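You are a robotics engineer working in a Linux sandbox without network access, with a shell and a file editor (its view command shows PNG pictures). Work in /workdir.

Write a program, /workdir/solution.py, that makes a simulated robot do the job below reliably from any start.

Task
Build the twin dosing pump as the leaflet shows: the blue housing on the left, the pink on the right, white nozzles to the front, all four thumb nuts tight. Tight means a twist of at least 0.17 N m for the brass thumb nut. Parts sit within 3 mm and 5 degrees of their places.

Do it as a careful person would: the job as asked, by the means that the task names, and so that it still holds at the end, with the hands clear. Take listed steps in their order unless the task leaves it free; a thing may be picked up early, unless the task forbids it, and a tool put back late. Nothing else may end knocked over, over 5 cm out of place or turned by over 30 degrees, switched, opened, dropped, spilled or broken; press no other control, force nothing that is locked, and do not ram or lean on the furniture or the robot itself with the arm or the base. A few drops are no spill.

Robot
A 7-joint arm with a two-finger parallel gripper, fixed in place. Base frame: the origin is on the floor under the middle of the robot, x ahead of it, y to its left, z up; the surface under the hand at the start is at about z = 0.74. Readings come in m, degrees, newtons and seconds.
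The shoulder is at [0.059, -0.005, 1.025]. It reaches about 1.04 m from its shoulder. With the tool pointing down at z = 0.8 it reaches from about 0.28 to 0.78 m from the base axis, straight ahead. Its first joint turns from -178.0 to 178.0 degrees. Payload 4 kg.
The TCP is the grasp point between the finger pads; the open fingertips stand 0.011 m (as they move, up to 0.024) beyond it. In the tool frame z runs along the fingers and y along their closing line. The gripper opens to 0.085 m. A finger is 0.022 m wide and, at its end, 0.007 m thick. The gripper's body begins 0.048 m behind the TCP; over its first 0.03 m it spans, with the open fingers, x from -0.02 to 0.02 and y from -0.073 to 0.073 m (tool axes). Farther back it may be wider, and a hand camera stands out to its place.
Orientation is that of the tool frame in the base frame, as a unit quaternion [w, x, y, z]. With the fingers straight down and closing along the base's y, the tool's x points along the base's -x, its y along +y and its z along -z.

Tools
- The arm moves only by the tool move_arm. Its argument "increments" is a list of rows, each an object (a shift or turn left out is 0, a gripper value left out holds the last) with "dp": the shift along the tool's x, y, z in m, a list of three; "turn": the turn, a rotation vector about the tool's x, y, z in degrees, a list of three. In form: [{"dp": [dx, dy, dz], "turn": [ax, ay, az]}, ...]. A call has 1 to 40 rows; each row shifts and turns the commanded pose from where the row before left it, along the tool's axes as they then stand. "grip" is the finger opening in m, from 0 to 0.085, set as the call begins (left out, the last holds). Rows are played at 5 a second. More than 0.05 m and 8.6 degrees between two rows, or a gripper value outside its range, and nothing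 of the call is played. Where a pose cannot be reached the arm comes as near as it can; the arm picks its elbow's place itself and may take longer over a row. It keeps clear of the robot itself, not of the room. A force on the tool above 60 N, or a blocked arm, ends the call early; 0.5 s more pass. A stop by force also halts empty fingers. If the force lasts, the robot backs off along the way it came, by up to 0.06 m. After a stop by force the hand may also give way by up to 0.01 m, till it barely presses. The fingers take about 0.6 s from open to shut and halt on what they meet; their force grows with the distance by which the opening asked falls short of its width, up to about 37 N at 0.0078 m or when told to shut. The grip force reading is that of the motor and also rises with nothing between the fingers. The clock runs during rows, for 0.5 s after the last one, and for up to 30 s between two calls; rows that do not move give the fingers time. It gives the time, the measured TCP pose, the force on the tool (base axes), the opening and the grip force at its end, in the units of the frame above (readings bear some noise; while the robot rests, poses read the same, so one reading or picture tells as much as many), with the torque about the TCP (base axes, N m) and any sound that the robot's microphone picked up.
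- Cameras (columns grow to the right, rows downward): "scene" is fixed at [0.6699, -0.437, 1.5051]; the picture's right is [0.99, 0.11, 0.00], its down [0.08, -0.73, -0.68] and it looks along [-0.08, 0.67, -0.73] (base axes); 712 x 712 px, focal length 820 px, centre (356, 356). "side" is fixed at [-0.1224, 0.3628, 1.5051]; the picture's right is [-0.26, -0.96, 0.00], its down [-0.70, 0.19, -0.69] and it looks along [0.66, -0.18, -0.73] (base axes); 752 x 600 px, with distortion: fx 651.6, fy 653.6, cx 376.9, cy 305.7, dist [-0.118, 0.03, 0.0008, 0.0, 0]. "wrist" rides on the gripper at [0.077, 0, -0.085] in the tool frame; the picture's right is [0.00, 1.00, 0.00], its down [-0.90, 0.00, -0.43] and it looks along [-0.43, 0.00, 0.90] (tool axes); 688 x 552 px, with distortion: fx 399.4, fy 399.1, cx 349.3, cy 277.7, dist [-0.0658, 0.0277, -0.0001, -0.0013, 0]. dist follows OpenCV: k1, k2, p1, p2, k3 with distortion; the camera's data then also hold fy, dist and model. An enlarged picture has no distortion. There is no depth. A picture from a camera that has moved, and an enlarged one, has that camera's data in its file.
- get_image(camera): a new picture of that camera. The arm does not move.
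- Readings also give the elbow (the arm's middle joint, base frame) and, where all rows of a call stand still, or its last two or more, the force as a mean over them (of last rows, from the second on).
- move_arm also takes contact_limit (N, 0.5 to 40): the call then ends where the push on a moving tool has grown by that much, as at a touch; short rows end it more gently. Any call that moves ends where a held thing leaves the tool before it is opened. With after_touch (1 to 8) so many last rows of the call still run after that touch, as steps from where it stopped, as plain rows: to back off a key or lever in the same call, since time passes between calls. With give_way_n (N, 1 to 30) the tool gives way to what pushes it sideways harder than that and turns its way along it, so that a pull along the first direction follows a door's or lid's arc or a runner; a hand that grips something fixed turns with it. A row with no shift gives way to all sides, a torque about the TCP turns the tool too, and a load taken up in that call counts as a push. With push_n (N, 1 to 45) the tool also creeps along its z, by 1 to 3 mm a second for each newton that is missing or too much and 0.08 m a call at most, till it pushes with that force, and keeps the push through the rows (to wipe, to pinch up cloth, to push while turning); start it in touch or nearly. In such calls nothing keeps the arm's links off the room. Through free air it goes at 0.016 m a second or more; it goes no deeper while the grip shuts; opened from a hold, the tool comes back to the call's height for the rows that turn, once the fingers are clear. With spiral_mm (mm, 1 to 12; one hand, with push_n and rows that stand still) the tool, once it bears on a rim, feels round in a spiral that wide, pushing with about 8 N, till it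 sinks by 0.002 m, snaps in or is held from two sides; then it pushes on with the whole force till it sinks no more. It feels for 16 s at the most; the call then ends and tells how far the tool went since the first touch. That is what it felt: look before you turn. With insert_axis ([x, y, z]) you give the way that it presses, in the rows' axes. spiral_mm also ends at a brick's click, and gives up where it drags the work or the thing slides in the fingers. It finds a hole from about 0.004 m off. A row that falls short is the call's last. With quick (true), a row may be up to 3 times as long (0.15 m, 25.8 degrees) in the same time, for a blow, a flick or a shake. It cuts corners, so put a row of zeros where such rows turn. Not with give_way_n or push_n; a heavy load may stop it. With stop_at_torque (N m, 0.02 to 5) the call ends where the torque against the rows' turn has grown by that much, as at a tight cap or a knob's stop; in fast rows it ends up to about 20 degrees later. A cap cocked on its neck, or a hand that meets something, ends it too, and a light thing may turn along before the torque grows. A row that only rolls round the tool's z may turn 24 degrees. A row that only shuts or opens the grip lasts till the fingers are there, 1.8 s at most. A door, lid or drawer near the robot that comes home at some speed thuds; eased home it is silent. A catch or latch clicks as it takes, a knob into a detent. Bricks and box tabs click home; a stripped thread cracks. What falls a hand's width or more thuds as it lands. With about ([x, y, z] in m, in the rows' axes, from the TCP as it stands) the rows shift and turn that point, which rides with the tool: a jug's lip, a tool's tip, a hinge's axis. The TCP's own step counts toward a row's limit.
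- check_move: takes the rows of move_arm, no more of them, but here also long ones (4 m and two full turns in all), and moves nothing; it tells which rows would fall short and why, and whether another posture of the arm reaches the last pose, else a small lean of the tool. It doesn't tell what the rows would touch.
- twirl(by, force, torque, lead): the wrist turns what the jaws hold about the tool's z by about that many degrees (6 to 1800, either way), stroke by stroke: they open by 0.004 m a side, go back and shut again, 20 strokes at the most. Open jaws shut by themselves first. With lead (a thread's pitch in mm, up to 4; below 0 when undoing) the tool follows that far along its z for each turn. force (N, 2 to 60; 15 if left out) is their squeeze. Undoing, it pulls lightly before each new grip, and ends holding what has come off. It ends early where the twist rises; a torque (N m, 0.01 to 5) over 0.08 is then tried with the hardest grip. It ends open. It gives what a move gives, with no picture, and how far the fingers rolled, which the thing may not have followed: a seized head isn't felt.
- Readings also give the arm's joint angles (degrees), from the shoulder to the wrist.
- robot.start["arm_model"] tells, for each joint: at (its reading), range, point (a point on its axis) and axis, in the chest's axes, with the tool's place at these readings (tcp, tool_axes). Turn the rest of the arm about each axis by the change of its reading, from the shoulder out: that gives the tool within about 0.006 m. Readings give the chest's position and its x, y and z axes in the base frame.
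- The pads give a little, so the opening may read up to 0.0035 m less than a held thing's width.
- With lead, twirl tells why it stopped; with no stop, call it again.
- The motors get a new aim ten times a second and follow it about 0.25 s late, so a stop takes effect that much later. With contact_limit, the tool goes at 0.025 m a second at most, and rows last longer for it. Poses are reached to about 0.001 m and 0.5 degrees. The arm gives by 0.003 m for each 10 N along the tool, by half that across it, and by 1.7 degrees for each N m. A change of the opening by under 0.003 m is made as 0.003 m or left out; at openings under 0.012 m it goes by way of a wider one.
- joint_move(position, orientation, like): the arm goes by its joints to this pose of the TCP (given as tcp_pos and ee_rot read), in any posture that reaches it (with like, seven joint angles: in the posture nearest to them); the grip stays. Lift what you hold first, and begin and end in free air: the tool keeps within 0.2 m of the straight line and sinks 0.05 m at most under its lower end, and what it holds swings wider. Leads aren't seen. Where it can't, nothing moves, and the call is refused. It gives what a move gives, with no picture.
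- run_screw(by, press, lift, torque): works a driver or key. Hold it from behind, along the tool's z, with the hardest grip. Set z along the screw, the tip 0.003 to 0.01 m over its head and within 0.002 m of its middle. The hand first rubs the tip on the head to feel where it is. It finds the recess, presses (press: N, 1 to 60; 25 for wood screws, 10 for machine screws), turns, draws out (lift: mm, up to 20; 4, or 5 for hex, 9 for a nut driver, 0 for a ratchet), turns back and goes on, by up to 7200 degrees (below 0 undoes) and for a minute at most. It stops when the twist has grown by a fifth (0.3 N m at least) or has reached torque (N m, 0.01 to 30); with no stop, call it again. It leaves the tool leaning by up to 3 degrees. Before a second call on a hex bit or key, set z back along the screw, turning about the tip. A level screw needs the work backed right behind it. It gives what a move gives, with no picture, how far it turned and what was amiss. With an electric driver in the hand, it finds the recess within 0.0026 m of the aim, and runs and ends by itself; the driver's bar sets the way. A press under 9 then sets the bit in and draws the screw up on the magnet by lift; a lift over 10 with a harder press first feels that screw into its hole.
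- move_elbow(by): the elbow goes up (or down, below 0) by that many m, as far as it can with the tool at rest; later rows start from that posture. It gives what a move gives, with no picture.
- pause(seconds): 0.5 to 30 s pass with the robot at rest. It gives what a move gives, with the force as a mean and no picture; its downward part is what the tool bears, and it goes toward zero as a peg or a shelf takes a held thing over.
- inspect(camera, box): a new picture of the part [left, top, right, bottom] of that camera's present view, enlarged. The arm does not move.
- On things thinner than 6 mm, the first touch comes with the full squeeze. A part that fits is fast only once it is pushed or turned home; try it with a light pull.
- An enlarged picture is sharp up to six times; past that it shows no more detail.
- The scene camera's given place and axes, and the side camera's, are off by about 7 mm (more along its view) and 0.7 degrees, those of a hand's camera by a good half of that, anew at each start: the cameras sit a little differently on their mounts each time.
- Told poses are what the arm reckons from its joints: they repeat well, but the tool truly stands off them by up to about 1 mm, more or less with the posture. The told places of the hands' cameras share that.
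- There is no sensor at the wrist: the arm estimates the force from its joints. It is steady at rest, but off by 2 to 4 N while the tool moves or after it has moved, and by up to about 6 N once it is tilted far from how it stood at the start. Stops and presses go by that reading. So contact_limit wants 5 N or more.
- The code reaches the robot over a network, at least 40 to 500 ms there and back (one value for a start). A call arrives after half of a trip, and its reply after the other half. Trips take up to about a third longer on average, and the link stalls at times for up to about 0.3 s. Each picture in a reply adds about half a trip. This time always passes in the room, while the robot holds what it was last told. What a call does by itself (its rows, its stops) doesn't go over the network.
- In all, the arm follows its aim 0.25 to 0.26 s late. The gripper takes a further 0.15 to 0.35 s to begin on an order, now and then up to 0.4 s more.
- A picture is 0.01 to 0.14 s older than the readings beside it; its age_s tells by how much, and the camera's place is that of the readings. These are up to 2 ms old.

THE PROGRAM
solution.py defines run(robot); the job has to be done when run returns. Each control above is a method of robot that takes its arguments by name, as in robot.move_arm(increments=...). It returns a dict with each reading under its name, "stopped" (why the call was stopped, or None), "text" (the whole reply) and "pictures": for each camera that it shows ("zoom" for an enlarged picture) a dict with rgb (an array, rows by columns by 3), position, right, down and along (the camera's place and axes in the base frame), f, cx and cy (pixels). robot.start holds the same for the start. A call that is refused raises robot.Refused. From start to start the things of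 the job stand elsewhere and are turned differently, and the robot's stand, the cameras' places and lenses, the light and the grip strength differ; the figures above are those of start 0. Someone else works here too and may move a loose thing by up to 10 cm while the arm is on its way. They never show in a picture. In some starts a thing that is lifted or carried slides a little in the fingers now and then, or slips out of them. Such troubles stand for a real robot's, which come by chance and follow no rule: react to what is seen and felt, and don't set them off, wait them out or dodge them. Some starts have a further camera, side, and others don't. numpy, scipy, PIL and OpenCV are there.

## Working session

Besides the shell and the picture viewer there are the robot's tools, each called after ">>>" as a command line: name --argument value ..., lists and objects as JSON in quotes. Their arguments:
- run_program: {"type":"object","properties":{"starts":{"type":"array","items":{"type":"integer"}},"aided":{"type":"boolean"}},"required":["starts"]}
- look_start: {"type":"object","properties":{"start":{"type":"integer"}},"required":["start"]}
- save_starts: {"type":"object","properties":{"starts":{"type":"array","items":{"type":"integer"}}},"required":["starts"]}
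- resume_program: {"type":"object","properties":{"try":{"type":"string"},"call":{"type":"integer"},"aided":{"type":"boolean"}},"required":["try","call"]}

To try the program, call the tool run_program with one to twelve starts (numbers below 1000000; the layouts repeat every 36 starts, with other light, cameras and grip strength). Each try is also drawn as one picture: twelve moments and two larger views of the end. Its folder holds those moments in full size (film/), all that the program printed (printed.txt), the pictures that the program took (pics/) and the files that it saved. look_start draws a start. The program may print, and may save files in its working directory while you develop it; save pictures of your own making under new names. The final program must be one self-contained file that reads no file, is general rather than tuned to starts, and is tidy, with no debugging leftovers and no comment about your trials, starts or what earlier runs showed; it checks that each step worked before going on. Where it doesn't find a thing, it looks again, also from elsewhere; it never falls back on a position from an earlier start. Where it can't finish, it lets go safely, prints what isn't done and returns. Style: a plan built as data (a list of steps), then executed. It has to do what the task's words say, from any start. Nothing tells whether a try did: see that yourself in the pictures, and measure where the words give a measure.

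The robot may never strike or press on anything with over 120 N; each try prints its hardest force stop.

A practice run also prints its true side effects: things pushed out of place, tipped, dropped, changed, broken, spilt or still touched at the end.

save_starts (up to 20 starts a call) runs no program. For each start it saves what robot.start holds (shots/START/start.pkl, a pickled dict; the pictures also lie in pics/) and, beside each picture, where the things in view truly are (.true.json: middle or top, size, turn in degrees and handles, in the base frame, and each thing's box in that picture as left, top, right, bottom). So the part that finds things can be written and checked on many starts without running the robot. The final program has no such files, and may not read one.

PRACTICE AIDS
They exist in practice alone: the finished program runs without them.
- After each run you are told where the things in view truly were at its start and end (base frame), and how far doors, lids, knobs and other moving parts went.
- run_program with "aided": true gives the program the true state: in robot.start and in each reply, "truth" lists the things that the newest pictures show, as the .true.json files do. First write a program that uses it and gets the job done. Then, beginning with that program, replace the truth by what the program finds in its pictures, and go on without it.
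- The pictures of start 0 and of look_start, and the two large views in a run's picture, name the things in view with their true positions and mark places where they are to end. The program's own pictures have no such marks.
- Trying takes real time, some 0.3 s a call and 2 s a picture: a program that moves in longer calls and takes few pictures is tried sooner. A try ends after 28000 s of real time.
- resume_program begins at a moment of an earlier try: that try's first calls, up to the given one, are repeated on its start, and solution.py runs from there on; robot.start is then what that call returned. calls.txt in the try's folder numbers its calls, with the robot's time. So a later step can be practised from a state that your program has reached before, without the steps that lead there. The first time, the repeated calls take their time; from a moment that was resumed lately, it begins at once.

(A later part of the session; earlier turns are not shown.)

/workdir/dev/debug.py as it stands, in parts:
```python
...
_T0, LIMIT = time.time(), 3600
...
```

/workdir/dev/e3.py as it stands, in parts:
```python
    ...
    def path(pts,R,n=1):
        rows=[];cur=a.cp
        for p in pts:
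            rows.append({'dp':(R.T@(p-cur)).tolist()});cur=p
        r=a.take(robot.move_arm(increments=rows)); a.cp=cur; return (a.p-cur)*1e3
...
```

```bash
cd /workdir/dev && cat > t_lay.py <<'EOF'
import json,os,numpy as np
for s in range(36):
    tr=[]
    for c in ('wrist','scene','side'):
        f=f'/workdir/shots/{s}/pics/000_{c}.true.json'
        if os.path.exists(f):
            j=json.load(open(f)); tr+=j if isinstance(j,list) else j['things']
    d=lambda t:np.hypot(t['centre'][0]-.06,t['centre'][1])
    print(s,'%.2f %.2f-%.2f'%([d(t) for t in tr if t['name']=='pump drive'][0],min(map(d,tr)),max(map(d,tr))),end=' | ')
EOF
python3 t_lay.py; cat > rep.sh <<'EOF'
#!/bin/bash
# rep.sh run-prefix
cd /workdir/runs
for d in $1_start*; do echo "== $d end $(stat -c %y $d/log.txt | cut -c12-16) done $(grep -c DONE $d/log.txt)"; grep "TROUBLE\|STOPPED\|SOUND\|UNWOUND\|RUNFAIL\|SLID" $d/log.txt | grep -v "TROUBLE.*a move was stopped" | sed 's/TROUBLE in [a-z_]* //; s/; the commanded pose is now the measured one//; s/  */ /g' | head -${2:-8} | cut -c1-170; done
EOF
chmod +x rep.sh
```

```text
0 0.57 0.38-0.79 | 1 0.42 0.36-0.76 | 2 0.45 0.34-0.84 | 3 0.47 0.42-0.72 | 4 0.55 0.44-0.87 | 5 0.45 0.30-0.74 | 6 0.49 0.46-0.77 | 7 0.53 0.39-0.78 | 8 0.43 0.26-0.81 | 9 0.47 0.28-0.78 | 10 0.39 0.31-0.78 | 11 0.45 0.29-0.71 | 12 0.43 0.35-0.64 | 13 0.47 0.44-0.75 | 14 0.45 0.26-0.80 | 15 0.47 0.38-0.67 | 16 0.42 0.36-0.76 | 17 0.39 0.32-0.64 | 18 0.37 0.32-0.59 | 19 0.49 0.43-0.69 | 20 0.41 0.23-0.78 | 21 0.48 0.30-0.80 | 22 0.57 0.39-0.81 | 23 0.36 0.32-0.73 | 24 0.44 0.28-0.66 | 25 0.48 0.27-0.77 | 26 0.59 0.49-0.79 | 27 0.40 0.25-0.68 | 28 0.32 0.24-0.63 | 29 0.50 0.42-0.79 | 30 0.44 0.23-0.71 | 31 0.40 0.21-0.69 | 32 0.57 0.41-0.77 | 33 0.63 0.45-0.80 | 34 0.43 0.24-0.78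 | 35 0.49 0.42-0.76 | 
```

>>> run_program --starts '[28,31,4,23,20,21,26]'

```text
start 28: the program ran to its end; ended at 1699 s after 817 calls; force stops 0; side effects: none; picture: runs/021_start28/film.png
truly, at the start (base frame, m): pump drive middle [0.36, -0.109, 0.796], turned 92.0 degrees; rotor middle [0.365, 0.08, 0.759], turned -90.0 degrees; roller middle [0.27, 0.177, 0.748], turned 164.0 degrees; roller middle [0.273, 0.113, 0.748], turned -12.0 degrees; roller middle [0.458, 0.26, 0.752], turned 51.0 degrees; roller middle [0.304, 0.282, 0.748], turned 5.0 degrees; roller cage middle [0.45, 0.08, 0.751], turned -90.0 degrees; blue pump housing middle [0.533, 0.105, 0.775], turned -90.0 degrees; rotor middle [0.365, -0.32, 0.759], turned -90.0 degrees; roller middle [0.429, -0.448, 0.752], turned -21.0 degrees; roller middle [0.48, -0.475, 0.752], turned 10.0 degrees; roller middle [0.333, -0.501, 0.752], turned 28.0 degrees; roller middle [0.25, -0.392, 0.748], turned 164.0 degrees; roller cage middle [0.45, -0.32, 0.751], turned -90.0 degrees; pink pump housing middle [0.533, -0.345, 0.775], turned -90.0 degrees; brass thumb nut middle [0.475, 0.2, 0.75], turned -90.0 degrees
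truly, at the end (base frame, m): pump drive middle [0.36, -0.109, 0.796], turned 92.0 degrees; rotor middle [0.358, -0.053, 0.812], turned -86.0 degrees; roller middle [0.357, -0.035, 0.813], turned 119.0 degrees; roller middle [0.362, -0.147, 0.813], turned -57.0 degrees; roller middle [0.36, -0.071, 0.813], turned -3.0 degrees; roller middle [0.34, -0.054, 0.813], turned -25.0 degrees; roller cage middle [0.358, -0.053, 0.828], turned -86.0 degrees; blue pump housing middle [0.367, -0.165, 0.824], turned 92.0 degrees; rotor middle [0.362, -0.165, 0.812], turned -88.0 degrees; roller middle [0.363, -0.183, 0.813], turned 37.0 degrees; roller middle [0.38, -0.164, 0.813], turned 1.0 degrees; roller middle [0.345, -0.166, 0.813], turned -9.0 degrees; roller middle [0.376, -0.052, 0.813], turned -177.0 degrees; roller cage middle [0.363, -0.165, 0.828], turned -88.0 degrees; pink pump housing middle [0.363, -0.053, 0.824], turned 92.0 degrees; brass thumb nut middle [0.333, -0.138, 0.848], turned -37.0 degrees
Stopped because dev time limit. Not done: front thumb nut on the right, back thumb nut on the right

start 31: the program ran to its end; ended at 1147 s after 1168 calls; force stops 0; side effects: none; picture: runs/021_start31/film.png
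truly, at the start (base frame, m): pump drive middle [0.395, -0.227, 0.796], turned -108.0 degrees; rotor middle [0.355, -0.025, 0.759], turned -88.0 degrees; roller middle [0.266, 0.026, 0.748], turned 163.0 degrees; roller middle [0.336, 0.134, 0.752], turned -75.0 degrees; roller middle [0.493, 0.177, 0.752], turned 131.0 degrees; roller middle [0.337, 0.029, 0.752], turned -138.0 degrees; roller cage middle [0.44, -0.021, 0.751], turned -88.0 degrees; blue pump housing middle [0.522, 0.008, 0.775], turned -88.0 degrees; rotor middle [0.366, -0.43, 0.759], turned -88.0 degrees; roller middle [0.3, -0.51, 0.748], turned -74.0 degrees; roller middle [0.468, -0.499, 0.752], turned -157.0 degrees; roller middle [0.261, -0.525, 0.748], turned -54.0 degrees; roller middle [0.415, -0.59, 0.752], turned 126.0 degrees; roller cage middle [0.451, -0.427, 0.751], turned -88.0 degrees; pink pump housing middle [0.535, -0.45, 0.775], turned -88.0 degrees; brass thumb nut middle [0.46, 0.1, 0.75], turned -88.0 degrees
truly, at the end (base frame, m): pump drive middle [0.395, -0.227, 0.796], turned -108.0 degrees; rotor middle [0.412, -0.173, 0.812], turned -108.0 degrees; roller middle [0.418, -0.156, 0.813], turned 124.0 degrees; roller middle [0.395, -0.168, 0.813], turned 179.0 degrees; roller middle [0.361, -0.274, 0.813], turned -7.0 degrees; roller middle [0.407, -0.19, 0.813], turned -163.0 degrees; roller cage middle [0.44, -0.021, 0.751], turned -88.0 degrees; blue pump housing middle [0.522, 0.008, 0.775], turned -88.0 degrees; rotor middle [0.378, -0.28, 0.812], turned -108.0 degrees; roller middle [0.372, -0.298, 0.813], turned -95.0 degrees; roller middle [0.429, -0.179, 0.813], turned -74.0 degrees; roller middle [0.384, -0.263, 0.813], turned -6.0 degrees; roller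 middle [0.395, -0.285, 0.813], turned 152.0 degrees; roller cage middle [0.412, -0.173, 0.828], turned -108.0 degrees; pink pump housing middle [0.535, -0.45, 0.775], turned -88.0 degrees; brass thumb nut middle [0.46, 0.1, 0.75], turned -88.0 degrees
Stopped because no roller cage was found. Not done: cage of the right rotor, blue housing, pink housing, front thumb nut on the left, back thumb nut on the left, front thumb nut on the right, back thumb nut on the right

start 4: the program ran to its end; ended at 2035 s after 937 calls; force stops 0; side effects: none; picture: runs/021_start4/film.png
truly, at the start (base frame, m): pump drive middle [0.551, 0.24, 0.796], turned 70.0 degrees; rotor middle [0.354, 0.323, 0.759], turned -47.0 degrees; roller middle [0.248, 0.488, 0.752], turned -142.0 degrees; roller middle [0.22, 0.457, 0.752], turned 144.0 degrees; roller middle [0.299, 0.484, 0.752], turned 153.0 degrees; roller middle [0.3, 0.545, 0.752], turned -117.0 degrees; roller cage middle [0.416, 0.381, 0.751], turned -47.0 degrees; blue pump housing middle [0.46, 0.456, 0.775], turned -47.0 degrees; rotor middle [0.661, 0.067, 0.759], turned -45.0 degrees; roller middle [0.723, -0.129, 0.748], turned 146.0 degrees; roller middle [0.747, -0.075, 0.752], turned 23.0 degrees; roller middle [0.767, -0.045, 0.752], turned 148.0 degrees; roller middle [0.92, 0.098, 0.752], turned -25.0 degrees; roller cage middle [0.721, 0.127, 0.751], turned -45.0 degrees; pink pump housing middle [0.798, 0.168, 0.775], turned -45.0 degrees; brass thumb nut middle [0.344, 0.498, 0.75], turned -128.0 degrees
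truly, at the end (base frame, m): pump drive middle [0.552, 0.24, 0.796], turned 70.0 degrees; rotor middle [0.571, 0.292, 0.812], turned -19.0 degrees; roller middle [0.565, 0.276, 0.813], turned 51.0 degrees; roller middle [0.554, 0.298, 0.813], turned 105.0 degrees; roller middle [0.516, 0.194, 0.813], turned 148.0 degrees; roller middle [0.577, 0.309, 0.813], turned -31.0 degrees; roller cage middle [0.571, 0.293, 0.828], turned -109.0 degrees; blue pump housing middle [0.537, 0.186, 0.824], turned 70.0 degrees; rotor middle [0.533, 0.188, 0.812], turned -110.0 degrees; roller middle [0.55, 0.181, 0.813], turned 117.0 degrees; roller middle [0.527, 0.171, 0.813], turned 123.0 degrees; roller middle [0.539, 0.205, 0.813], turned 128.0 degrees; roller middle [0.588, 0.286, 0.813], turned -145.0 degrees; roller cage middle [0.533, 0.188, 0.828], turned -20.0 degrees; pink pump housing middle [0.576, 0.29, 0.825], turned 70.0 degrees; brass thumb nut middle [0.515, 0.224, 0.848], turned -72.0 degrees
Stopped because the front thumb nut on the right is not in its place. Not done: front thumb nut on the right, back thumb nut on the right

start 23: the program ran to its end; ended at 2555 s after 973 calls; force stops 0; side effects: none; picture: runs/021_start23/film.png
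truly, at the start (base frame, m): pump drive middle [0.397, -0.117, 0.796], turned 120.0 degrees; rotor middle [0.422, 0.083, 0.759], turned -92.0 degrees; roller middle [0.316, 0.189, 0.748], turned 169.0 degrees; roller middle [0.475, 0.242, 0.752], turned 130.0 degrees; roller middle [0.405, 0.275, 0.752], turned 0.0 degrees; roller middle [0.477, 0.159, 0.752], turned 106.0 degrees; roller cage middle [0.507, 0.08, 0.751], turned -92.0 degrees; blue pump housing middle [0.591, 0.101, 0.775], turned -92.0 degrees; rotor middle [0.435, -0.314, 0.759], turned -91.0 degrees; roller middle [0.326, -0.353, 0.748], turned 105.0 degrees; roller middle [0.525, -0.377, 0.752], turned 89.0 degrees; roller middle [0.33, -0.454, 0.748], turned 129.0 degrees; roller middle [0.611, -0.475, 0.752], turned 39.0 degrees; roller cage middle [0.52, -0.315, 0.751], turned -91.0 degrees; pink pump housing middle [0.603, -0.341, 0.775], turned -91.0 degrees; brass thumb nut middle [0.527, 0.181, 0.75], turned -80.0 degrees
truly, at the end (base frame, m): pump drive middle [0.396, -0.117, 0.796], turned 120.0 degrees; rotor middle [0.368, -0.069, 0.812], turned -150.0 degrees; roller middle [0.359, -0.054, 0.813], turned 169.0 degrees; roller middle [0.377, -0.085, 0.813], turned 145.0 degrees; roller middle [0.353, -0.078, 0.813], turned -163.0 degrees; roller middle [0.439, -0.157, 0.813], turned 70.0 degrees; roller cage middle [0.368, -0.07, 0.828], turned -150.0 degrees; blue pump housing middle [0.428, -0.163, 0.824], turned 120.0 degrees; rotor middle [0.424, -0.166, 0.812], turned -59.0 degrees; roller middle [0.408, -0.176, 0.813], turned 108.0 degrees; roller middle [0.414, -0.151, 0.813], turned 162.0 degrees; roller middle [0.433, -0.182, 0.813], turned -142.0 degrees; roller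 middle [0.384, -0.06, 0.813], turned 16.0 degrees; roller cage middle [0.423, -0.167, 0.828], turned -59.0 degrees; pink pump housing middle [0.372, -0.067, 0.824], turned 120.0 degrees; brass thumb nut middle [0.407, -0.079, 0.848], turned -80.0 degrees

start 20: the program ran to its end; ended at 1627 s after 771 calls; force stops 0; side effects: none; picture: runs/021_start20/film.png
truly, at the start (base frame, m): pump drive middle [0.392, -0.238, 0.796], turned 177.0 degrees; rotor middle [0.365, -0.02, 0.759], turned -90.0 degrees; roller middle [0.432, 0.024, 0.752], turned -169.0 degrees; roller middle [0.421, 0.136, 0.752], turned -11.0 degrees; roller middle [0.527, 0.166, 0.752], turned -16.0 degrees; roller middle [0.283, 0.058, 0.748], turned -1.0 degrees; roller cage middle [0.45, -0.02, 0.751], turned -90.0 degrees; blue pump housing middle [0.533, 0.005, 0.775], turned -90.0 degrees; rotor middle [0.365, -0.42, 0.759], turned -90.0 degrees; roller middle [0.552, -0.608, 0.752], turned 157.0 degrees; roller middle [0.461, -0.465, 0.752], turned -80.0 degrees; roller middle [0.327, -0.505, 0.752], turned 36.0 degrees; roller middle [0.3, -0.562, 0.748], turned 145.0 degrees; roller cage middle [0.45, -0.42, 0.751], turned -90.0 degrees; pink pump housing middle [0.533, -0.445, 0.775], turned -90.0 degrees; brass thumb nut middle [0.475, 0.1, 0.75], turned -90.0 degrees
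truly, at the end (base frame, m): pump drive middle [0.392, -0.238, 0.796], turned 177.0 degrees; rotor middle [0.336, -0.236, 0.812], turned -93.0 degrees; roller middle [0.466, -0.242, 0.813], turned 89.0 degrees; roller middle [0.449, -0.222, 0.813], turned -18.0 degrees; roller middle [0.335, -0.254, 0.813], turned -79.0 degrees; roller middle [0.337, -0.218, 0.813], turned -18.0 degrees; roller cage middle [0.336, -0.236, 0.828], turned -93.0 degrees; blue pump housing middle [0.448, -0.236, 0.824], turned 177.0 degrees; rotor middle [0.448, -0.241, 0.812], turned -3.0 degrees; roller middle [0.354, -0.237, 0.813], turned -41.0 degrees; roller middle [0.43, -0.24, 0.813], turned -146.0 degrees; roller middle [0.447, -0.259, 0.813], turned -34.0 degrees; roller middle [0.318, -0.235, 0.813], turned 32.0 degrees; roller cage middle [0.448, -0.24, 0.828], turned -92.0 degrees; pink pump housing middle [0.336, -0.231, 0.824], turned 177.0 degrees; brass thumb nut middle [0.477, -0.214, 0.848], turned -89.0 degrees

start 21: the program ran to its end; ended at 866 s after 584 calls; force stops 0; side effects: none; picture: runs/021_start21/film.png
truly, at the start (base frame, m): pump drive middle [0.455, -0.273, 0.796], turned 14.0 degrees; rotor middle [0.415, -0.12, 0.759], turned -90.0 degrees; roller middle [0.49, 0.018, 0.752], turned 149.0 degrees; roller middle [0.358, 0.021, 0.748], turned 159.0 degrees; roller middle [0.392, 0.054, 0.752], turned -124.0 degrees; roller middle [0.512, 0.069, 0.752], turned -118.0 degrees; roller cage middle [0.5, -0.12, 0.751], turned -90.0 degrees; blue pump housing middle [0.583, -0.095, 0.775], turned -90.0 degrees; rotor middle [0.415, -0.52, 0.759], turned -90.0 degrees; roller middle [0.477, -0.677, 0.752], turned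 -120.0 degrees; roller middle [0.311, -0.683, 0.748], turned -126.0 degrees; roller middle [0.476, -0.57, 0.752], turned -67.0 degrees; roller middle [0.338, -0.579, 0.748], turned 163.0 degrees; roller cage middle [0.5, -0.52, 0.751], turned -90.0 degrees; pink pump housing middle [0.583, -0.545, 0.775], turned -90.0 degrees; brass thumb nut middle [0.525, 0.0, 0.75], turned -90.0 degrees
truly, at the end (base frame, m): pump drive middle [0.455, -0.273, 0.796], turned 14.0 degrees; rotor middle [0.401, -0.287, 0.812], turned -165.0 degrees; roller middle [0.49, 0.018, 0.752], turned 149.0 degrees; roller middle [0.358, 0.021, 0.748], turned 159.0 degrees; roller middle [0.392, 0.054, 0.752], turned -124.0 degrees; roller middle [0.512, 0.069, 0.752], turned -118.0 degrees; roller cage middle [0.5, -0.12, 0.751], turned -90.0 degrees; blue pump housing middle [0.583, -0.095, 0.775], turned -90.0 degrees; rotor middle [0.454, -0.256, 0.813], turned 159.0 degrees; roller middle [0.477, -0.677, 0.752], turned -120.0 degrees; roller middle [0.311, -0.683, 0.748], turned -126.0 degrees; roller middle [0.476, -0.57, 0.752], turned -67.0 degrees; roller middle [0.338, -0.579, 0.748], turned 163.0 degrees; roller cage middle [0.5, -0.52, 0.751], turned -90.0 degrees; pink pump housing middle [0.583, -0.545, 0.775], turned -90.0 degrees; brass thumb nut middle [0.525, 0.0, 0.75], turned -90.0 degrees
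Stopped because no rotor was found. Not done: right rotor, roller 1 of the left rotor, roller 2 of the left rotor, roller 3 of the left rotor, roller 4 of the left rotor, roller 1 of the right rotor, roller 2 of the right rotor, roller 3 of the right rotor, roller 4 of the right rotor, cage of the left rotor, cage of the right rotor, blue housing, pink housing, front thumb nut on the left, back thumb nut on the left, front thumb nut on the right, back thumb nut on the right

start 26: the program ran to its end; ended at 1005 s after 698 calls; force stops 0; side effects: none; picture: runs/021_start26/film.png
truly, at the start (base frame, m): pump drive middle [0.553, 0.315, 0.796], turned -168.0 degrees; rotor middle [0.378, 0.421, 0.759], turned -45.0 degrees; roller middle [0.286, 0.556, 0.752], turned 170.0 degrees; roller middle [0.348, 0.515, 0.752], turned -2.0 degrees; roller middle [0.219, 0.46, 0.748], turned -71.0 degrees; roller middle [0.28, 0.509, 0.752], turned -140.0 degrees; roller cage middle [0.439, 0.481, 0.751], turned -45.0 degrees; blue pump housing middle [0.48, 0.557, 0.775], turned -45.0 degrees; rotor middle [0.671, 0.144, 0.759], turned -46.0 degrees; roller middle [0.837, 0.103, 0.752], turned 35.0 degrees; roller middle [0.75, 0.149, 0.752], turned 70.0 degrees; roller middle [0.68, 0.034, 0.748], turned 142.0 degrees; roller middle [0.637, 0.045, 0.748], turned 121.0 degrees; roller cage middle [0.732, 0.203, 0.751], turned -46.0 degrees; pink pump housing middle [0.809, 0.244, 0.775], turned -46.0 degrees; brass thumb nut middle [0.371, 0.583, 0.75], turned -45.0 degrees
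truly, at the end (base frame, m): pump drive middle [0.553, 0.316, 0.796], turned -168.0 degrees; rotor middle [0.499, 0.304, 0.812], turned -80.0 degrees; roller middle [0.496, 0.322, 0.813], turned 146.0 degrees; roller middle [0.517, 0.308, 0.813], turned 38.0 degrees; roller middle [0.502, 0.287, 0.813], turned -127.0 degrees; roller middle [0.481, 0.302, 0.813], turned -102.0 degrees; roller cage middle [0.499, 0.305, 0.828], turned -80.0 degrees; blue pump housing middle [0.607, 0.332, 0.825], turned -168.0 degrees; rotor middle [0.608, 0.327, 0.812], turned 13.0 degrees; roller middle [0.604, 0.345, 0.813], turned 95.0 degrees; roller middle [0.591, 0.323, 0.813], turned 157.0 degrees; roller middle [0.612, 0.309, 0.813], turned 140.0 degrees; roller middle [0.626, 0.331, 0.813], turned -136.0 degrees; roller cage middle [0.609, 0.327, 0.828], turned 13.0 degrees; pink pump housing middle [0.498, 0.308, 0.824], turned -169.0 degrees; brass thumb nut middle [0.371, 0.583, 0.75], turned -45.0 degrees
Stopped because the back thumb nut on the left did not go on. Not done: back thumb nut on the left, front thumb nut on the right, back thumb nut on the right
```

```bash
cd /workdir/dev
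./rep.sh 021 7
```

```text
== 021_start20 end 19:07 done 18
[10.0] UNWOUND [31.6, 44.8, 83.6, 79.4, -44.6, 92.9, -133.6] [-8.1, 18.9, 1.5, 69.9, -0.5, 91.3, 0.4]
[222.7] the roller 2 of the left rotor did not go on
[311.0] the roller is not where it was
== 021_start21 end 18:23 done 1
[9.5] UNWOUND [125.8, -41.1, 78.9, 83.6, 41.4, 102.1, 139.9] [1.7, 18.7, 5.7, 70.2, -1.7, 91.1, 1.7]
[205.7] STOPPED stopped in row 20: the held thing left the tool [-2.1, 2.0, 1.3] 0.0384 [0.4746, -0.2937, 0.8987]
[205.7] RUNFAIL [-0.4 -0.19 0.18 -0.07 -0.11 0.17] [-30.8, 34.6, 7.5, 86.8, -5.0, 58.9, 83.9] 79.39846746818125 [ 0.01 59.13] stopped in row 20: the held thing left the t
[299.3] no rotor was found
[393.4] no rotor was found
[487.6] no rotor was found
[580.6] no rotor was found
== 021_start23 end 19:49 done 18
[9.9] UNWOUND [124.7, -44.2, 80.8, 92.1, 43.7, 94.9, 137.2] [-1.4, 18.8, 1.2, 70.0, -0.3, 91.2, 0.3]
[179.6] the roller is not where it was
[963.9] the front thumb nut on the left did not get tight
[1102.2] the front thumb nut on the left did not get tight
[1933.4] the back thumb nut on the right did not get tight
[2070.4] the back thumb nut on the right did not get tight
[2206.5] the back thumb nut on the right did not get tight
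== 021_start26 end 18:37 done 15
[276.9] the roller is not where it was
[313.8] the roller 4 of the left rotor did not go on
[354.4] the roller 1 of the right rotor did not go on
[557.2] the drive is not where it was
[919.7] the drive is not where it was
[929.7] the back thumb nut on the left did not go on
[939.0] the back thumb nut on the left did not go on
== 021_start28 end 19:10 done 16
[154.3] the roller is not where it was
[890.0] the front thumb nut on the left did not get tight
[1018.7] the front thumb nut on the left did not get tight
[1148.9] the front thumb nut on the left did not get tight
[1276.2] the front thumb nut on the left did not get tight
[1402.5] the front thumb nut on the left did not get tight
== 021_start31 end 18:33 done 11
[536.3] the cage of the left rotor did not go on
[624.3] no roller cage was found
[697.3] no roller cage was found
[772.5] no roller cage was found
[846.0] no roller cage was found
[920.2] no roller cage was found
[993.5] no roller cage was found
== 021_start4 end 19:29 done 16
[1442.2] the front thumb nut on the right did not get tight
[1566.7] the front thumb nut on the right did not get tight
[1691.7] the front thumb nut on the right did not get tight
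[1817.1] the front thumb nut on the right did not get tight
[1943.3] the front thumb nut on the right did not get tight
[2024.5] the front thumb nut on the right is not in its place
[2027.0] the front thumb nut on the right is not in its place
```

```bash
cd /workdir; ls; ls dev; wc -l dev/p*.py
```

```text
dev
pics
runs
shots
solution.py
start0
base.py
build.py
cal31.pkl
cal4.pkl
debug.py
det.pkl
e1.py
e2.py
e3.py
e4.py
e5.py
fing.py
fits.py
geo.py
geo2.py
lib.py
m.py
m1.png
m2.png
m31.png
m4.png
mont.py
old_p5_job.py
p1_vision.py
p2_parts.py
p3_hand.py
p4_eyes.py
p5_bench.py
p6_job.py
rep.sh
seg.sh
summ.py
summ2.py
t_ana.py
t_ana2.py
t_cal.py
t_det.py
t_drv.py
t_fix.py
t_fix2.py
t_lay.py
t_m.py
t_noz.py
t_nut.py
t_rim.py
t_w.py
tri31.pkl
tri4.pkl
truth.py
vis.py
x0.pkl
x1.pkl
x_none.py
x_nut.py
  393 dev/p1_vision.py
  178 dev/p2_parts.py
  251 dev/p3_hand.py
  181 dev/p4_eyes.py
  163 dev/p5_bench.py
  372 dev/p6_job.py
 1538 total
```

```bash
cd /workdir/dev; cat p6_job.py
```

```text
# ---------------------------------------------------------------- the job

TRIES = 8
SNUG, TIGHT = 0.22, 0.32   # N m; the reading of the torque may be off by 0.1
LOOKOUT_Z = 1.08
LOOKOUTS = [(0.56, 24, bearing) for bearing in (-48, -24, 0, 24, 48)] + \
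           [(0.44, 0, bearing) for bearing in (48, 24, 0, -24, -48)]
FAR_LOOKOUTS = [(0.5, 12, bearing) for bearing in (-72, -36, -12, 12, 36, 72)]
STATIONS = ((0, 0), (0, 25), (-70, 20), (-150, 0), (70, 20), (150, 0))


class Job:
    def __init__(self, robot):
        self.robot = robot
        self.hand = Hand(robot)
        self.eyes = Eyes(robot, self.hand)
        self.bench = Bench()
        self.planner = Planner(self.bench, self.hand)
        self.held, self.width = None, 0.0
        self.jams = 0

    def level(self):
        """The height of the TCP at which the hand and what it holds pass over everything."""
        return CLEAR_Z + (np.linalg.norm(self.held.position) + 0.01 if self.held else 0.025)

    def view(self, point=None, radius=0.0):
        """The camera's whole view, or an enlarged one of what lies within radius (mm) of the point."""
        view = self.eyes.whole() if point is None else self.eyes.close_up(point, radius)
        if self.held:
            view.blockers.append((self.held.kind.bulk, view.tool @ self.held.pose, 1.5 * MM))
        return view

    def lookout(self, centre, distance, tilt, bearing):
        """The pose high above the bench that lies at that distance and bearing from the centre's."""
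        bearing += self.hand.bearing(centre)
        return self.hand.within_reach(frame(self.hand.around(bearing, distance, LOOKOUT_Z), pointing(bearing, tilt)))

    # ---- finding the drive

    def find_drive(self):
        """Looks for the drive from where the hand is, and then from lookouts to both sides."""
        bench, shape = self.bench, self.bench.assembly()
        centre = (self.hand.pose if bench.drive is None else bench.drive)[:3, 3].copy()
        for bearing in (None, 0, 20, 40, -20, -40, -60, -80, 60, 80):
            if bearing is not None:
                self.hand.travel(self.lookout(centre, 0.5, 14, bearing), LOOKOUT_Z)
            found = detect_drive(self.view(), shape, bench.top_rings())
            if found:
                view = self.view(place(found.pose, [0, 0, 0.075]), 100)
                found = fit(shape, found.pose, [view], (3, 3, 3, 0.5, 0.5, 2), (3, 1.5, 0.8))
            if found and found.share > 0.4:
                yaw = yaw_of(found.pose)
                if bench.drive is None:
                    bench.drive = frame(found.pose[:3, 3], yaw=yaw)
                else:
                    before = yaw_of(bench.drive)
                    bench.drive = frame([*found.pose[:2, 3], bench.drive[2, 3]], yaw=before + wrap(yaw - before, 180))
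                return
        raise Trouble("the drive was not found")

    def calibrate(self):
        """Looks at the drive from all round, to learn how the camera sits on its mount."""
        bench, sightings = self.bench, []
        middle = np.append(bench.drive[:2, 3], TABLE_Z + DECK * MM)
        for twist, tilt in STATIONS:
            self.hand.travel(self.eyes.station(middle, self.hand.bearing(middle) + twist, tilt, 0.23), 0.93)
            view = self.view()
            rough = locate(DRIVE, bench.drive, [view], 20, 3, 6).pose
            views = [self.view(place(rough, [x * MM, 0, 0.075]), 53) for x in (-SHAFT_X, SHAFT_X)]
            found = fit(DRIVE.shape, rough, views, (10, 10, 10, 1, 1, 3))
            if found.share < 0.3:
                raise Trouble("the drive is not where it was")
            sightings.append((view.pose, found))
        correction, drive, misfits = calibrate(sightings, self.eyes.correction)
        if max(misfits) > 4:
            raise Trouble("the looks at the drive do not agree")
        self.eyes.correction, bench.drive = correction, drive

    def find_front(self):
        """Looks at the long face that is turned towards the robot. The front is the one with the labels."""
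        bench = self.bench
        bearing = self.hand.bearing(bench.drive[:3, 3])
        if abs(wrap(yaw_of(bench.drive) - 90 - bearing)) < 90:
            bench.drive = bench.drive @ frame(yaw=180)
        twist = np.clip(wrap(yaw_of(bench.drive) - 90 - bearing), -150, 150)
        face = place(bench.drive, np.array([0, -BODY[1], 33]) * MM)
        self.hand.travel(self.eyes.station(face, bearing + twist, -16, 0.27), 0.93)
        view = self.view()
        self.follow_drive([view])
        if label_contrast(view, bench.drive) < 0.3:
            bench.drive = bench.drive @ frame(yaw=180)

    # ---- finding the parts

    def scan(self, near=None):
        """Notes the parts in view that are not yet known, each after a closer look."""
        view = self.view()
        for kind in PARTS:
            for pose in detect(view, kind):
                thing = Thing(kind, pose)
                if self.bench.is_new(thing) and (near is None or apart(near, thing.position) < 0.15):
                    self.confirm(thing)
        return view

    def confirm(self, thing):
        kind, view = thing.kind, self.view(thing.middle, 1.1 * thing.kind.radius + 8)
        found = locate(kind, thing.pose, [view], 3, 4, 3)
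        side = facing(view, found.pose) if kind.period == 360 else 1.0
        if found.share > 0.5 and has_colour(kind, found.pose, view) and abs(side) > 0.25:
            thing.pose = frame(found.pose[:3, 3], yaw=yaw_of(found.pose) + 180 * (side < 0))
            self.bench.loose.append(thing)

    def survey(self):
        bench, views = self.bench, []
        for lookout in LOOKOUTS:
            self.hand.travel(self.lookout(bench.drive[:3, 3], *lookout), LOOKOUT_Z, WIDE_OPEN)
            views.append(self.scan())
        bench.trays = detect_trays(views, bench.drive[:3, 3])
        bench.fixtures = [place(tray, TRAY_SHAPE.skin()) for tray in bench.trays]
        if len(bench.trays) == 2:
            bench.fixtures.append(detect_leaflet(views, bench.trays, self.hand.shoulder))

    def find(self, step):
        """A loose part for the step. If none is known, looks for one from here and from the lookouts."""
        bench = self.bench
        poses = [self.lookout(bench.drive[:3, 3], *lookout) for lookout in LOOKOUTS + FAR_LOOKOUTS]
        while not any(thing.kind is step.kind for thing in bench.loose):
            if not poses:
                raise Trouble(f"no {step.kind.name} was found")
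            poses.sort(key=lambda pose: apart(pose[:3, 3], self.hand.pose[:3, 3]))
            self.hand.travel(poses.pop(0), LOOKOUT_Z, WIDE_OPEN)
            self.scan()
        return min((thing for thing in bench.loose if thing.kind is step.kind),
                   key=lambda thing: apart(thing.position, bench.seat(step)[:3, 3]))

    # ---- picking up

    def look_at(self, thing, slack, swing):
        """Measures where the thing stands. If it is gone, it is forgotten and looked for close by."""
        view = self.view(thing.middle, 1.1 * thing.kind.radius + slack + 4)
        view.blockers += self.bench.blockers(thing)
        pose = frame(self.bench.floor(thing.position), thing.pose[:3, :3])
        found = locate(thing.kind, pose, [view], slack, swing, 0.3)
        if found.share < 0.35:
            self.bench.loose.remove(thing)
            raise Trouble(f"the {thing.kind.name} is not where it was")
        thing.pose = frame(found.pose[:3, 3], yaw=yaw_of(found.pose))

    def pick(self, thing, step):
        hand, level = self.hand, self.level()
        hold = self.planner.hold(thing, step)
        hand.travel(hand.within_reach(raised(hold.tool, level - hold.tool[2, 3])), level, hold.width + 30)
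        self.planner.snags.append(hold.tool)
        self.scan(thing.position)
        self.look_at(thing, 6, 5)
        self.planner.snags.pop()
        hold = self.planner.hold(thing, step)
        self.planner.snags.append(hold.tool)
        grasp = inverse(hold.tool) @ thing.pose
        hover = (thing.kind.height - thing.kind.tip + 14) * MM
        hand.travel(raised(hold.tool, hover), level, hold.width + 8)
        self.look_at(thing, 2, 2)
        tool = thing.pose @ inverse(grasp)
        hand.go(raised(tool, hover - 8 * MM))
        if hand.feel(tool, 8, 2.5 * MM) > 2.5:
            raise Trouble(f"the fingers met something beside the {thing.kind.name}")
        if not -4.5 < hand.set_grip(0) - hold.width < 1.5:
            hand.set_grip(hold.width + 8)
            raise Trouble(f"the fingers did not close on the {thing.kind.name}")
        self.planner.snags.pop()
        self.bench.loose.remove(thing)
        self.bench.vacated.append(thing.position)
        self.held, self.width = Thing(thing.kind, inverse(hand.pose) @ thing.pose), hold.width
        hand.go(raised(hand.aim, 0.03), step=0.01)
        self.check_hold()

    def check_hold(self):
        """Measures how the part sits in the fingers; it may have slid."""
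        kind = self.held.kind
        view = self.eyes.close_up(place(self.hand.pose, self.held.middle), 1.1 * kind.radius + 9)
        found = locate_held(kind, view, self.held.pose)
        if found.share < 0.35:
            raise Trouble(f"the {kind.name} is not in the fingers as it should be")
        self.held.pose = inverse(view.tool) @ found.pose

    def holds_on(self):
        return self.held is not None and abs(self.hand.opening - self.width + 1.5) < 4

    # ---- putting on

    def follow_drive(self, views):
        bench = self.bench
        found = fit(bench.assembly(), bench.drive, views, (1, 1, 0.4, 0.02, 0.02, 0.3))
        if found.share < 0.35:
            self.find_drive()
            raise Trouble("the drive is not where it was")
        bench.drive = frame(found.pose[:3, 3], yaw=yaw_of(found.pose))

    def follow_part(self, step, view, spread):
        """Measures where the part of that step is on the drive; what it carries goes along."""
        bench = self.bench
        steps, shape = bench.group(step)
        view.blockers.append((bench.assembly(steps), bench.drive, 0.3 * MM))
        found = fit(shape, bench.drive @ bench.built[step], [view], spread)
        view.blockers.pop()
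        if found.share < 0.3:
            raise Trouble(f"the {step.name} is not in its place")
        change = inverse(bench.drive) @ frame(found.pose[:3, 3], yaw=yaw_of(found.pose)) @ inverse(bench.built[step])
        for other in steps:
            bench.built[other] = change @ bench.built[other]

    def sight_seat(self, step):
        """Measures afresh where the step's part has to go."""
        whole = self.view()
        side = np.sign((step.base or step).spot[0])
        spot = (step.spot[:2] if step.kind is NUT else (side * SHAFT_X, 0))
        view = self.view(place(self.bench.drive, np.array([*spot, 85]) * MM), 50)
        self.follow_drive([view, whole])
        if step.base:
            self.follow_part(step.base, view, (0.7, 0.7, 0.1, 0.05, 0.05, 5))

    def height_over(self, seat):
        return (place(self.hand.pose, self.held.position)[2] - seat[2, 3]) / MM

    def let_go(self):
        hand, self.held = self.hand, None
        hand.set_grip(self.width + 4)
        hand.go(raised(hand.aim, 0.03), step=0.01)
        hand.go(raised(hand.aim, 0.01), max(60, self.width + 20))

    def set_down(self):
        """Stands the held part on a free spot."""
        bench, held = self.bench, self.held
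        spot = bench.free_spot(held.kind, self.hand)
        landing = self.planner.landing(spot, held, self.width, bench.obstacles(spot[:3, 3] + 9 * MM * UP))
        spot = spot @ frame(yaw=landing.yaw)
        self.hand.travel(raised(spot, 0.02) @ inverse(held.pose), self.level())
        self.check_hold()
        self.hand.go(raised(spot, 5 * MM) @ inverse(held.pose))
        self.hand.feel(raised(spot, -2.5 * MM) @ inverse(held.pose), 6)
        self.let_go()
        bench.loose.append(Thing(held.kind, spot))

    def mount(self, step):
        hand, bench = self.hand, self.bench
        landing = self.planner.mounting(step, self.held, self.width, bench.obstacles(bench.seat(step)[:3, 3]))
        if landing.cost > regrip_cost(step.kind):
            return self.set_down()
        aside = 0.6 * turn([0, 0, 137.5 * self.jams])[0] * (self.jams > 1)

        def tool_at(height):
            return bench.seat(step) @ frame((aside + height * UP) * MM, yaw=landing.yaw) @ inverse(self.held.pose)

        above = tool_at((CLEAR_Z - bench.seat(step)[2, 3]) / MM)
        back = turn([0, 0, heading_of(above)])[:, 0] * (30 + 0.7 * step.kind.radius) * MM
        hand.travel(hand.within_reach(frame(above[:3, 3] - back, above[:3, :3])), self.level())
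        self.check_hold()
        self.sight_seat(step)
        hand.travel(tool_at(step.entry + 6), above[2, 3])
        self.check_hold()
        hand.go(tool_at(step.entry + 3))
        rest = THREAD - NUT_SEAT if step.kind is NUT else landing.drop
        hand.feel(tool_at(landing.drop or rest - 1.5), 6 if step.kind is NUT else 10)
        note("landed", step.name, landing, round(self.height_over(bench.seat(step)) - rest, 2), hand.reply["force"])
        if self.height_over(bench.seat(step)) > rest + 1.5 or not self.holds_on():
            self.jams += 1
            raise Trouble(f"the {step.name} did not go on")
        self.jams, bench.built[step] = 0, inverse(bench.drive) @ raised(bench.seat(step), (rest - landing.drop) * MM)
        if step.kind is NUT:
            self.twirl(step, 150, SNUG)
        else:
            self.let_go()

    def seat_error(self, step):
        """Looks how far (mm, degrees) the part of that step is from its seat."""
        bench = self.bench
        part = Thing(step.kind, bench.drive @ bench.built[step])
        view = self.view(part.middle, 1.2 * step.kind.radius + 7)
        if step.kind is NUT:
            bench.built[step] = inverse(bench.drive) @ locate(NUT, part.pose, [view], 1.5, 10, 0.5).pose
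        self.follow_part(step, view, (0.5, 0.5, 2, 0.1, 0.1, 6))
        error = offset(bench.drive @ bench.built[step], bench.seat(step))
        note("seat", step.name, error)
        return error

    def twirl(self, step, angle, torque):
        """Turns the nut that is between the fingers. Tells whether the torque was reached."""
        reply = self.hand.resume(self.robot.twirl(by=angle, force=15, torque=torque, lead=PITCH))
        note("twirl", reply.get("fingers rolled"), reply.get("strokes"), reply["stopped"], reply["joint angles"], reply["force"])
        self.held = None
        self.hand.set_grip(self.width + 10)
        lower = raised(self.bench.built[step], -reply.get("fingers rolled", 0) / 360 * PITCH * MM)
        self.bench.built[step] = raised(lower, max(0.0, NUT_SEAT * MM - lower[2, 3]))
        return "torque" in (reply["stopped"] or "")

    def screw(self, step):
        """Runs the nut down its stud until it is snug, and then tightens it."""
        hand, bench, snug = self.hand, self.bench, False
        for _ in range(8):
            down = self.seat_error(step)[2] < 1.5
            grasp = place(bench.drive @ bench.built[step], (NUT.tip + fingertip(self.width)) * MM * UP)
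            hand.travel(frame(grasp, pointing(hand.bearing(grasp) + TWIRL_TWIST)), 0)
            if snug and down:
                if self.twirl(step, 90, TIGHT):
                    return self.let_go()
            else:
                snug = self.twirl(step, 900, SNUG)
        raise Trouble(f"the {step.name} did not get tight")

    # ---- the steps

    def recover(self):
        """Brings the hand back to a safe height, with the part if it still has it."""
        self.hand.follow([self.hand.aim])
        if not self.holds_on():
            self.held = None
        self.hand.rise(self.level())
        self.hand.unwind()

    def insist(self, action, *arguments):
        """Repeats the action until it goes through."""
        for attempt in range(1, TRIES + 1):
            try:
                return action(*arguments)
            except Trouble:
                self.recover()
                if attempt == TRIES:
                    raise

    def get_bearings(self):
        self.hand.unwind()
        self.find_drive()
        self.calibrate()
        self.find_front()

    def do(self, step):
        for _ in range(3):
            if step not in self.bench.built:
                if self.held is None:
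                    self.hand.unwind()
                    self.pick(self.find(step), step)
                self.mount(step)
        if step not in self.bench.built:
            raise Trouble(f"there is no way to hold the {step.kind.name} for its seat")
        if step.kind is NUT:
            self.screw(step)
        self.seat_error(step)

    def withdraw(self):
        """Sets down what is still in the hand, and lifts the hand clear."""
        self.recover()
        if self.held:
            self.insist(self.set_down)
        self.hand.rise(1.0)


def run(robot):
    job, left = Job(robot), list(PLAN)
    try:
        job.insist(job.get_bearings)
        job.insist(job.survey)
        while left:
            job.insist(job.do, left[0])
            left.pop(0)
    except Trouble as trouble:
        print(f"Stopped because {trouble}. Not done:", ", ".join(step.name for step in left))
    try:
        job.withdraw()
    except Trouble as trouble:
        print(f"A part is still in the hand because {trouble}.")
```

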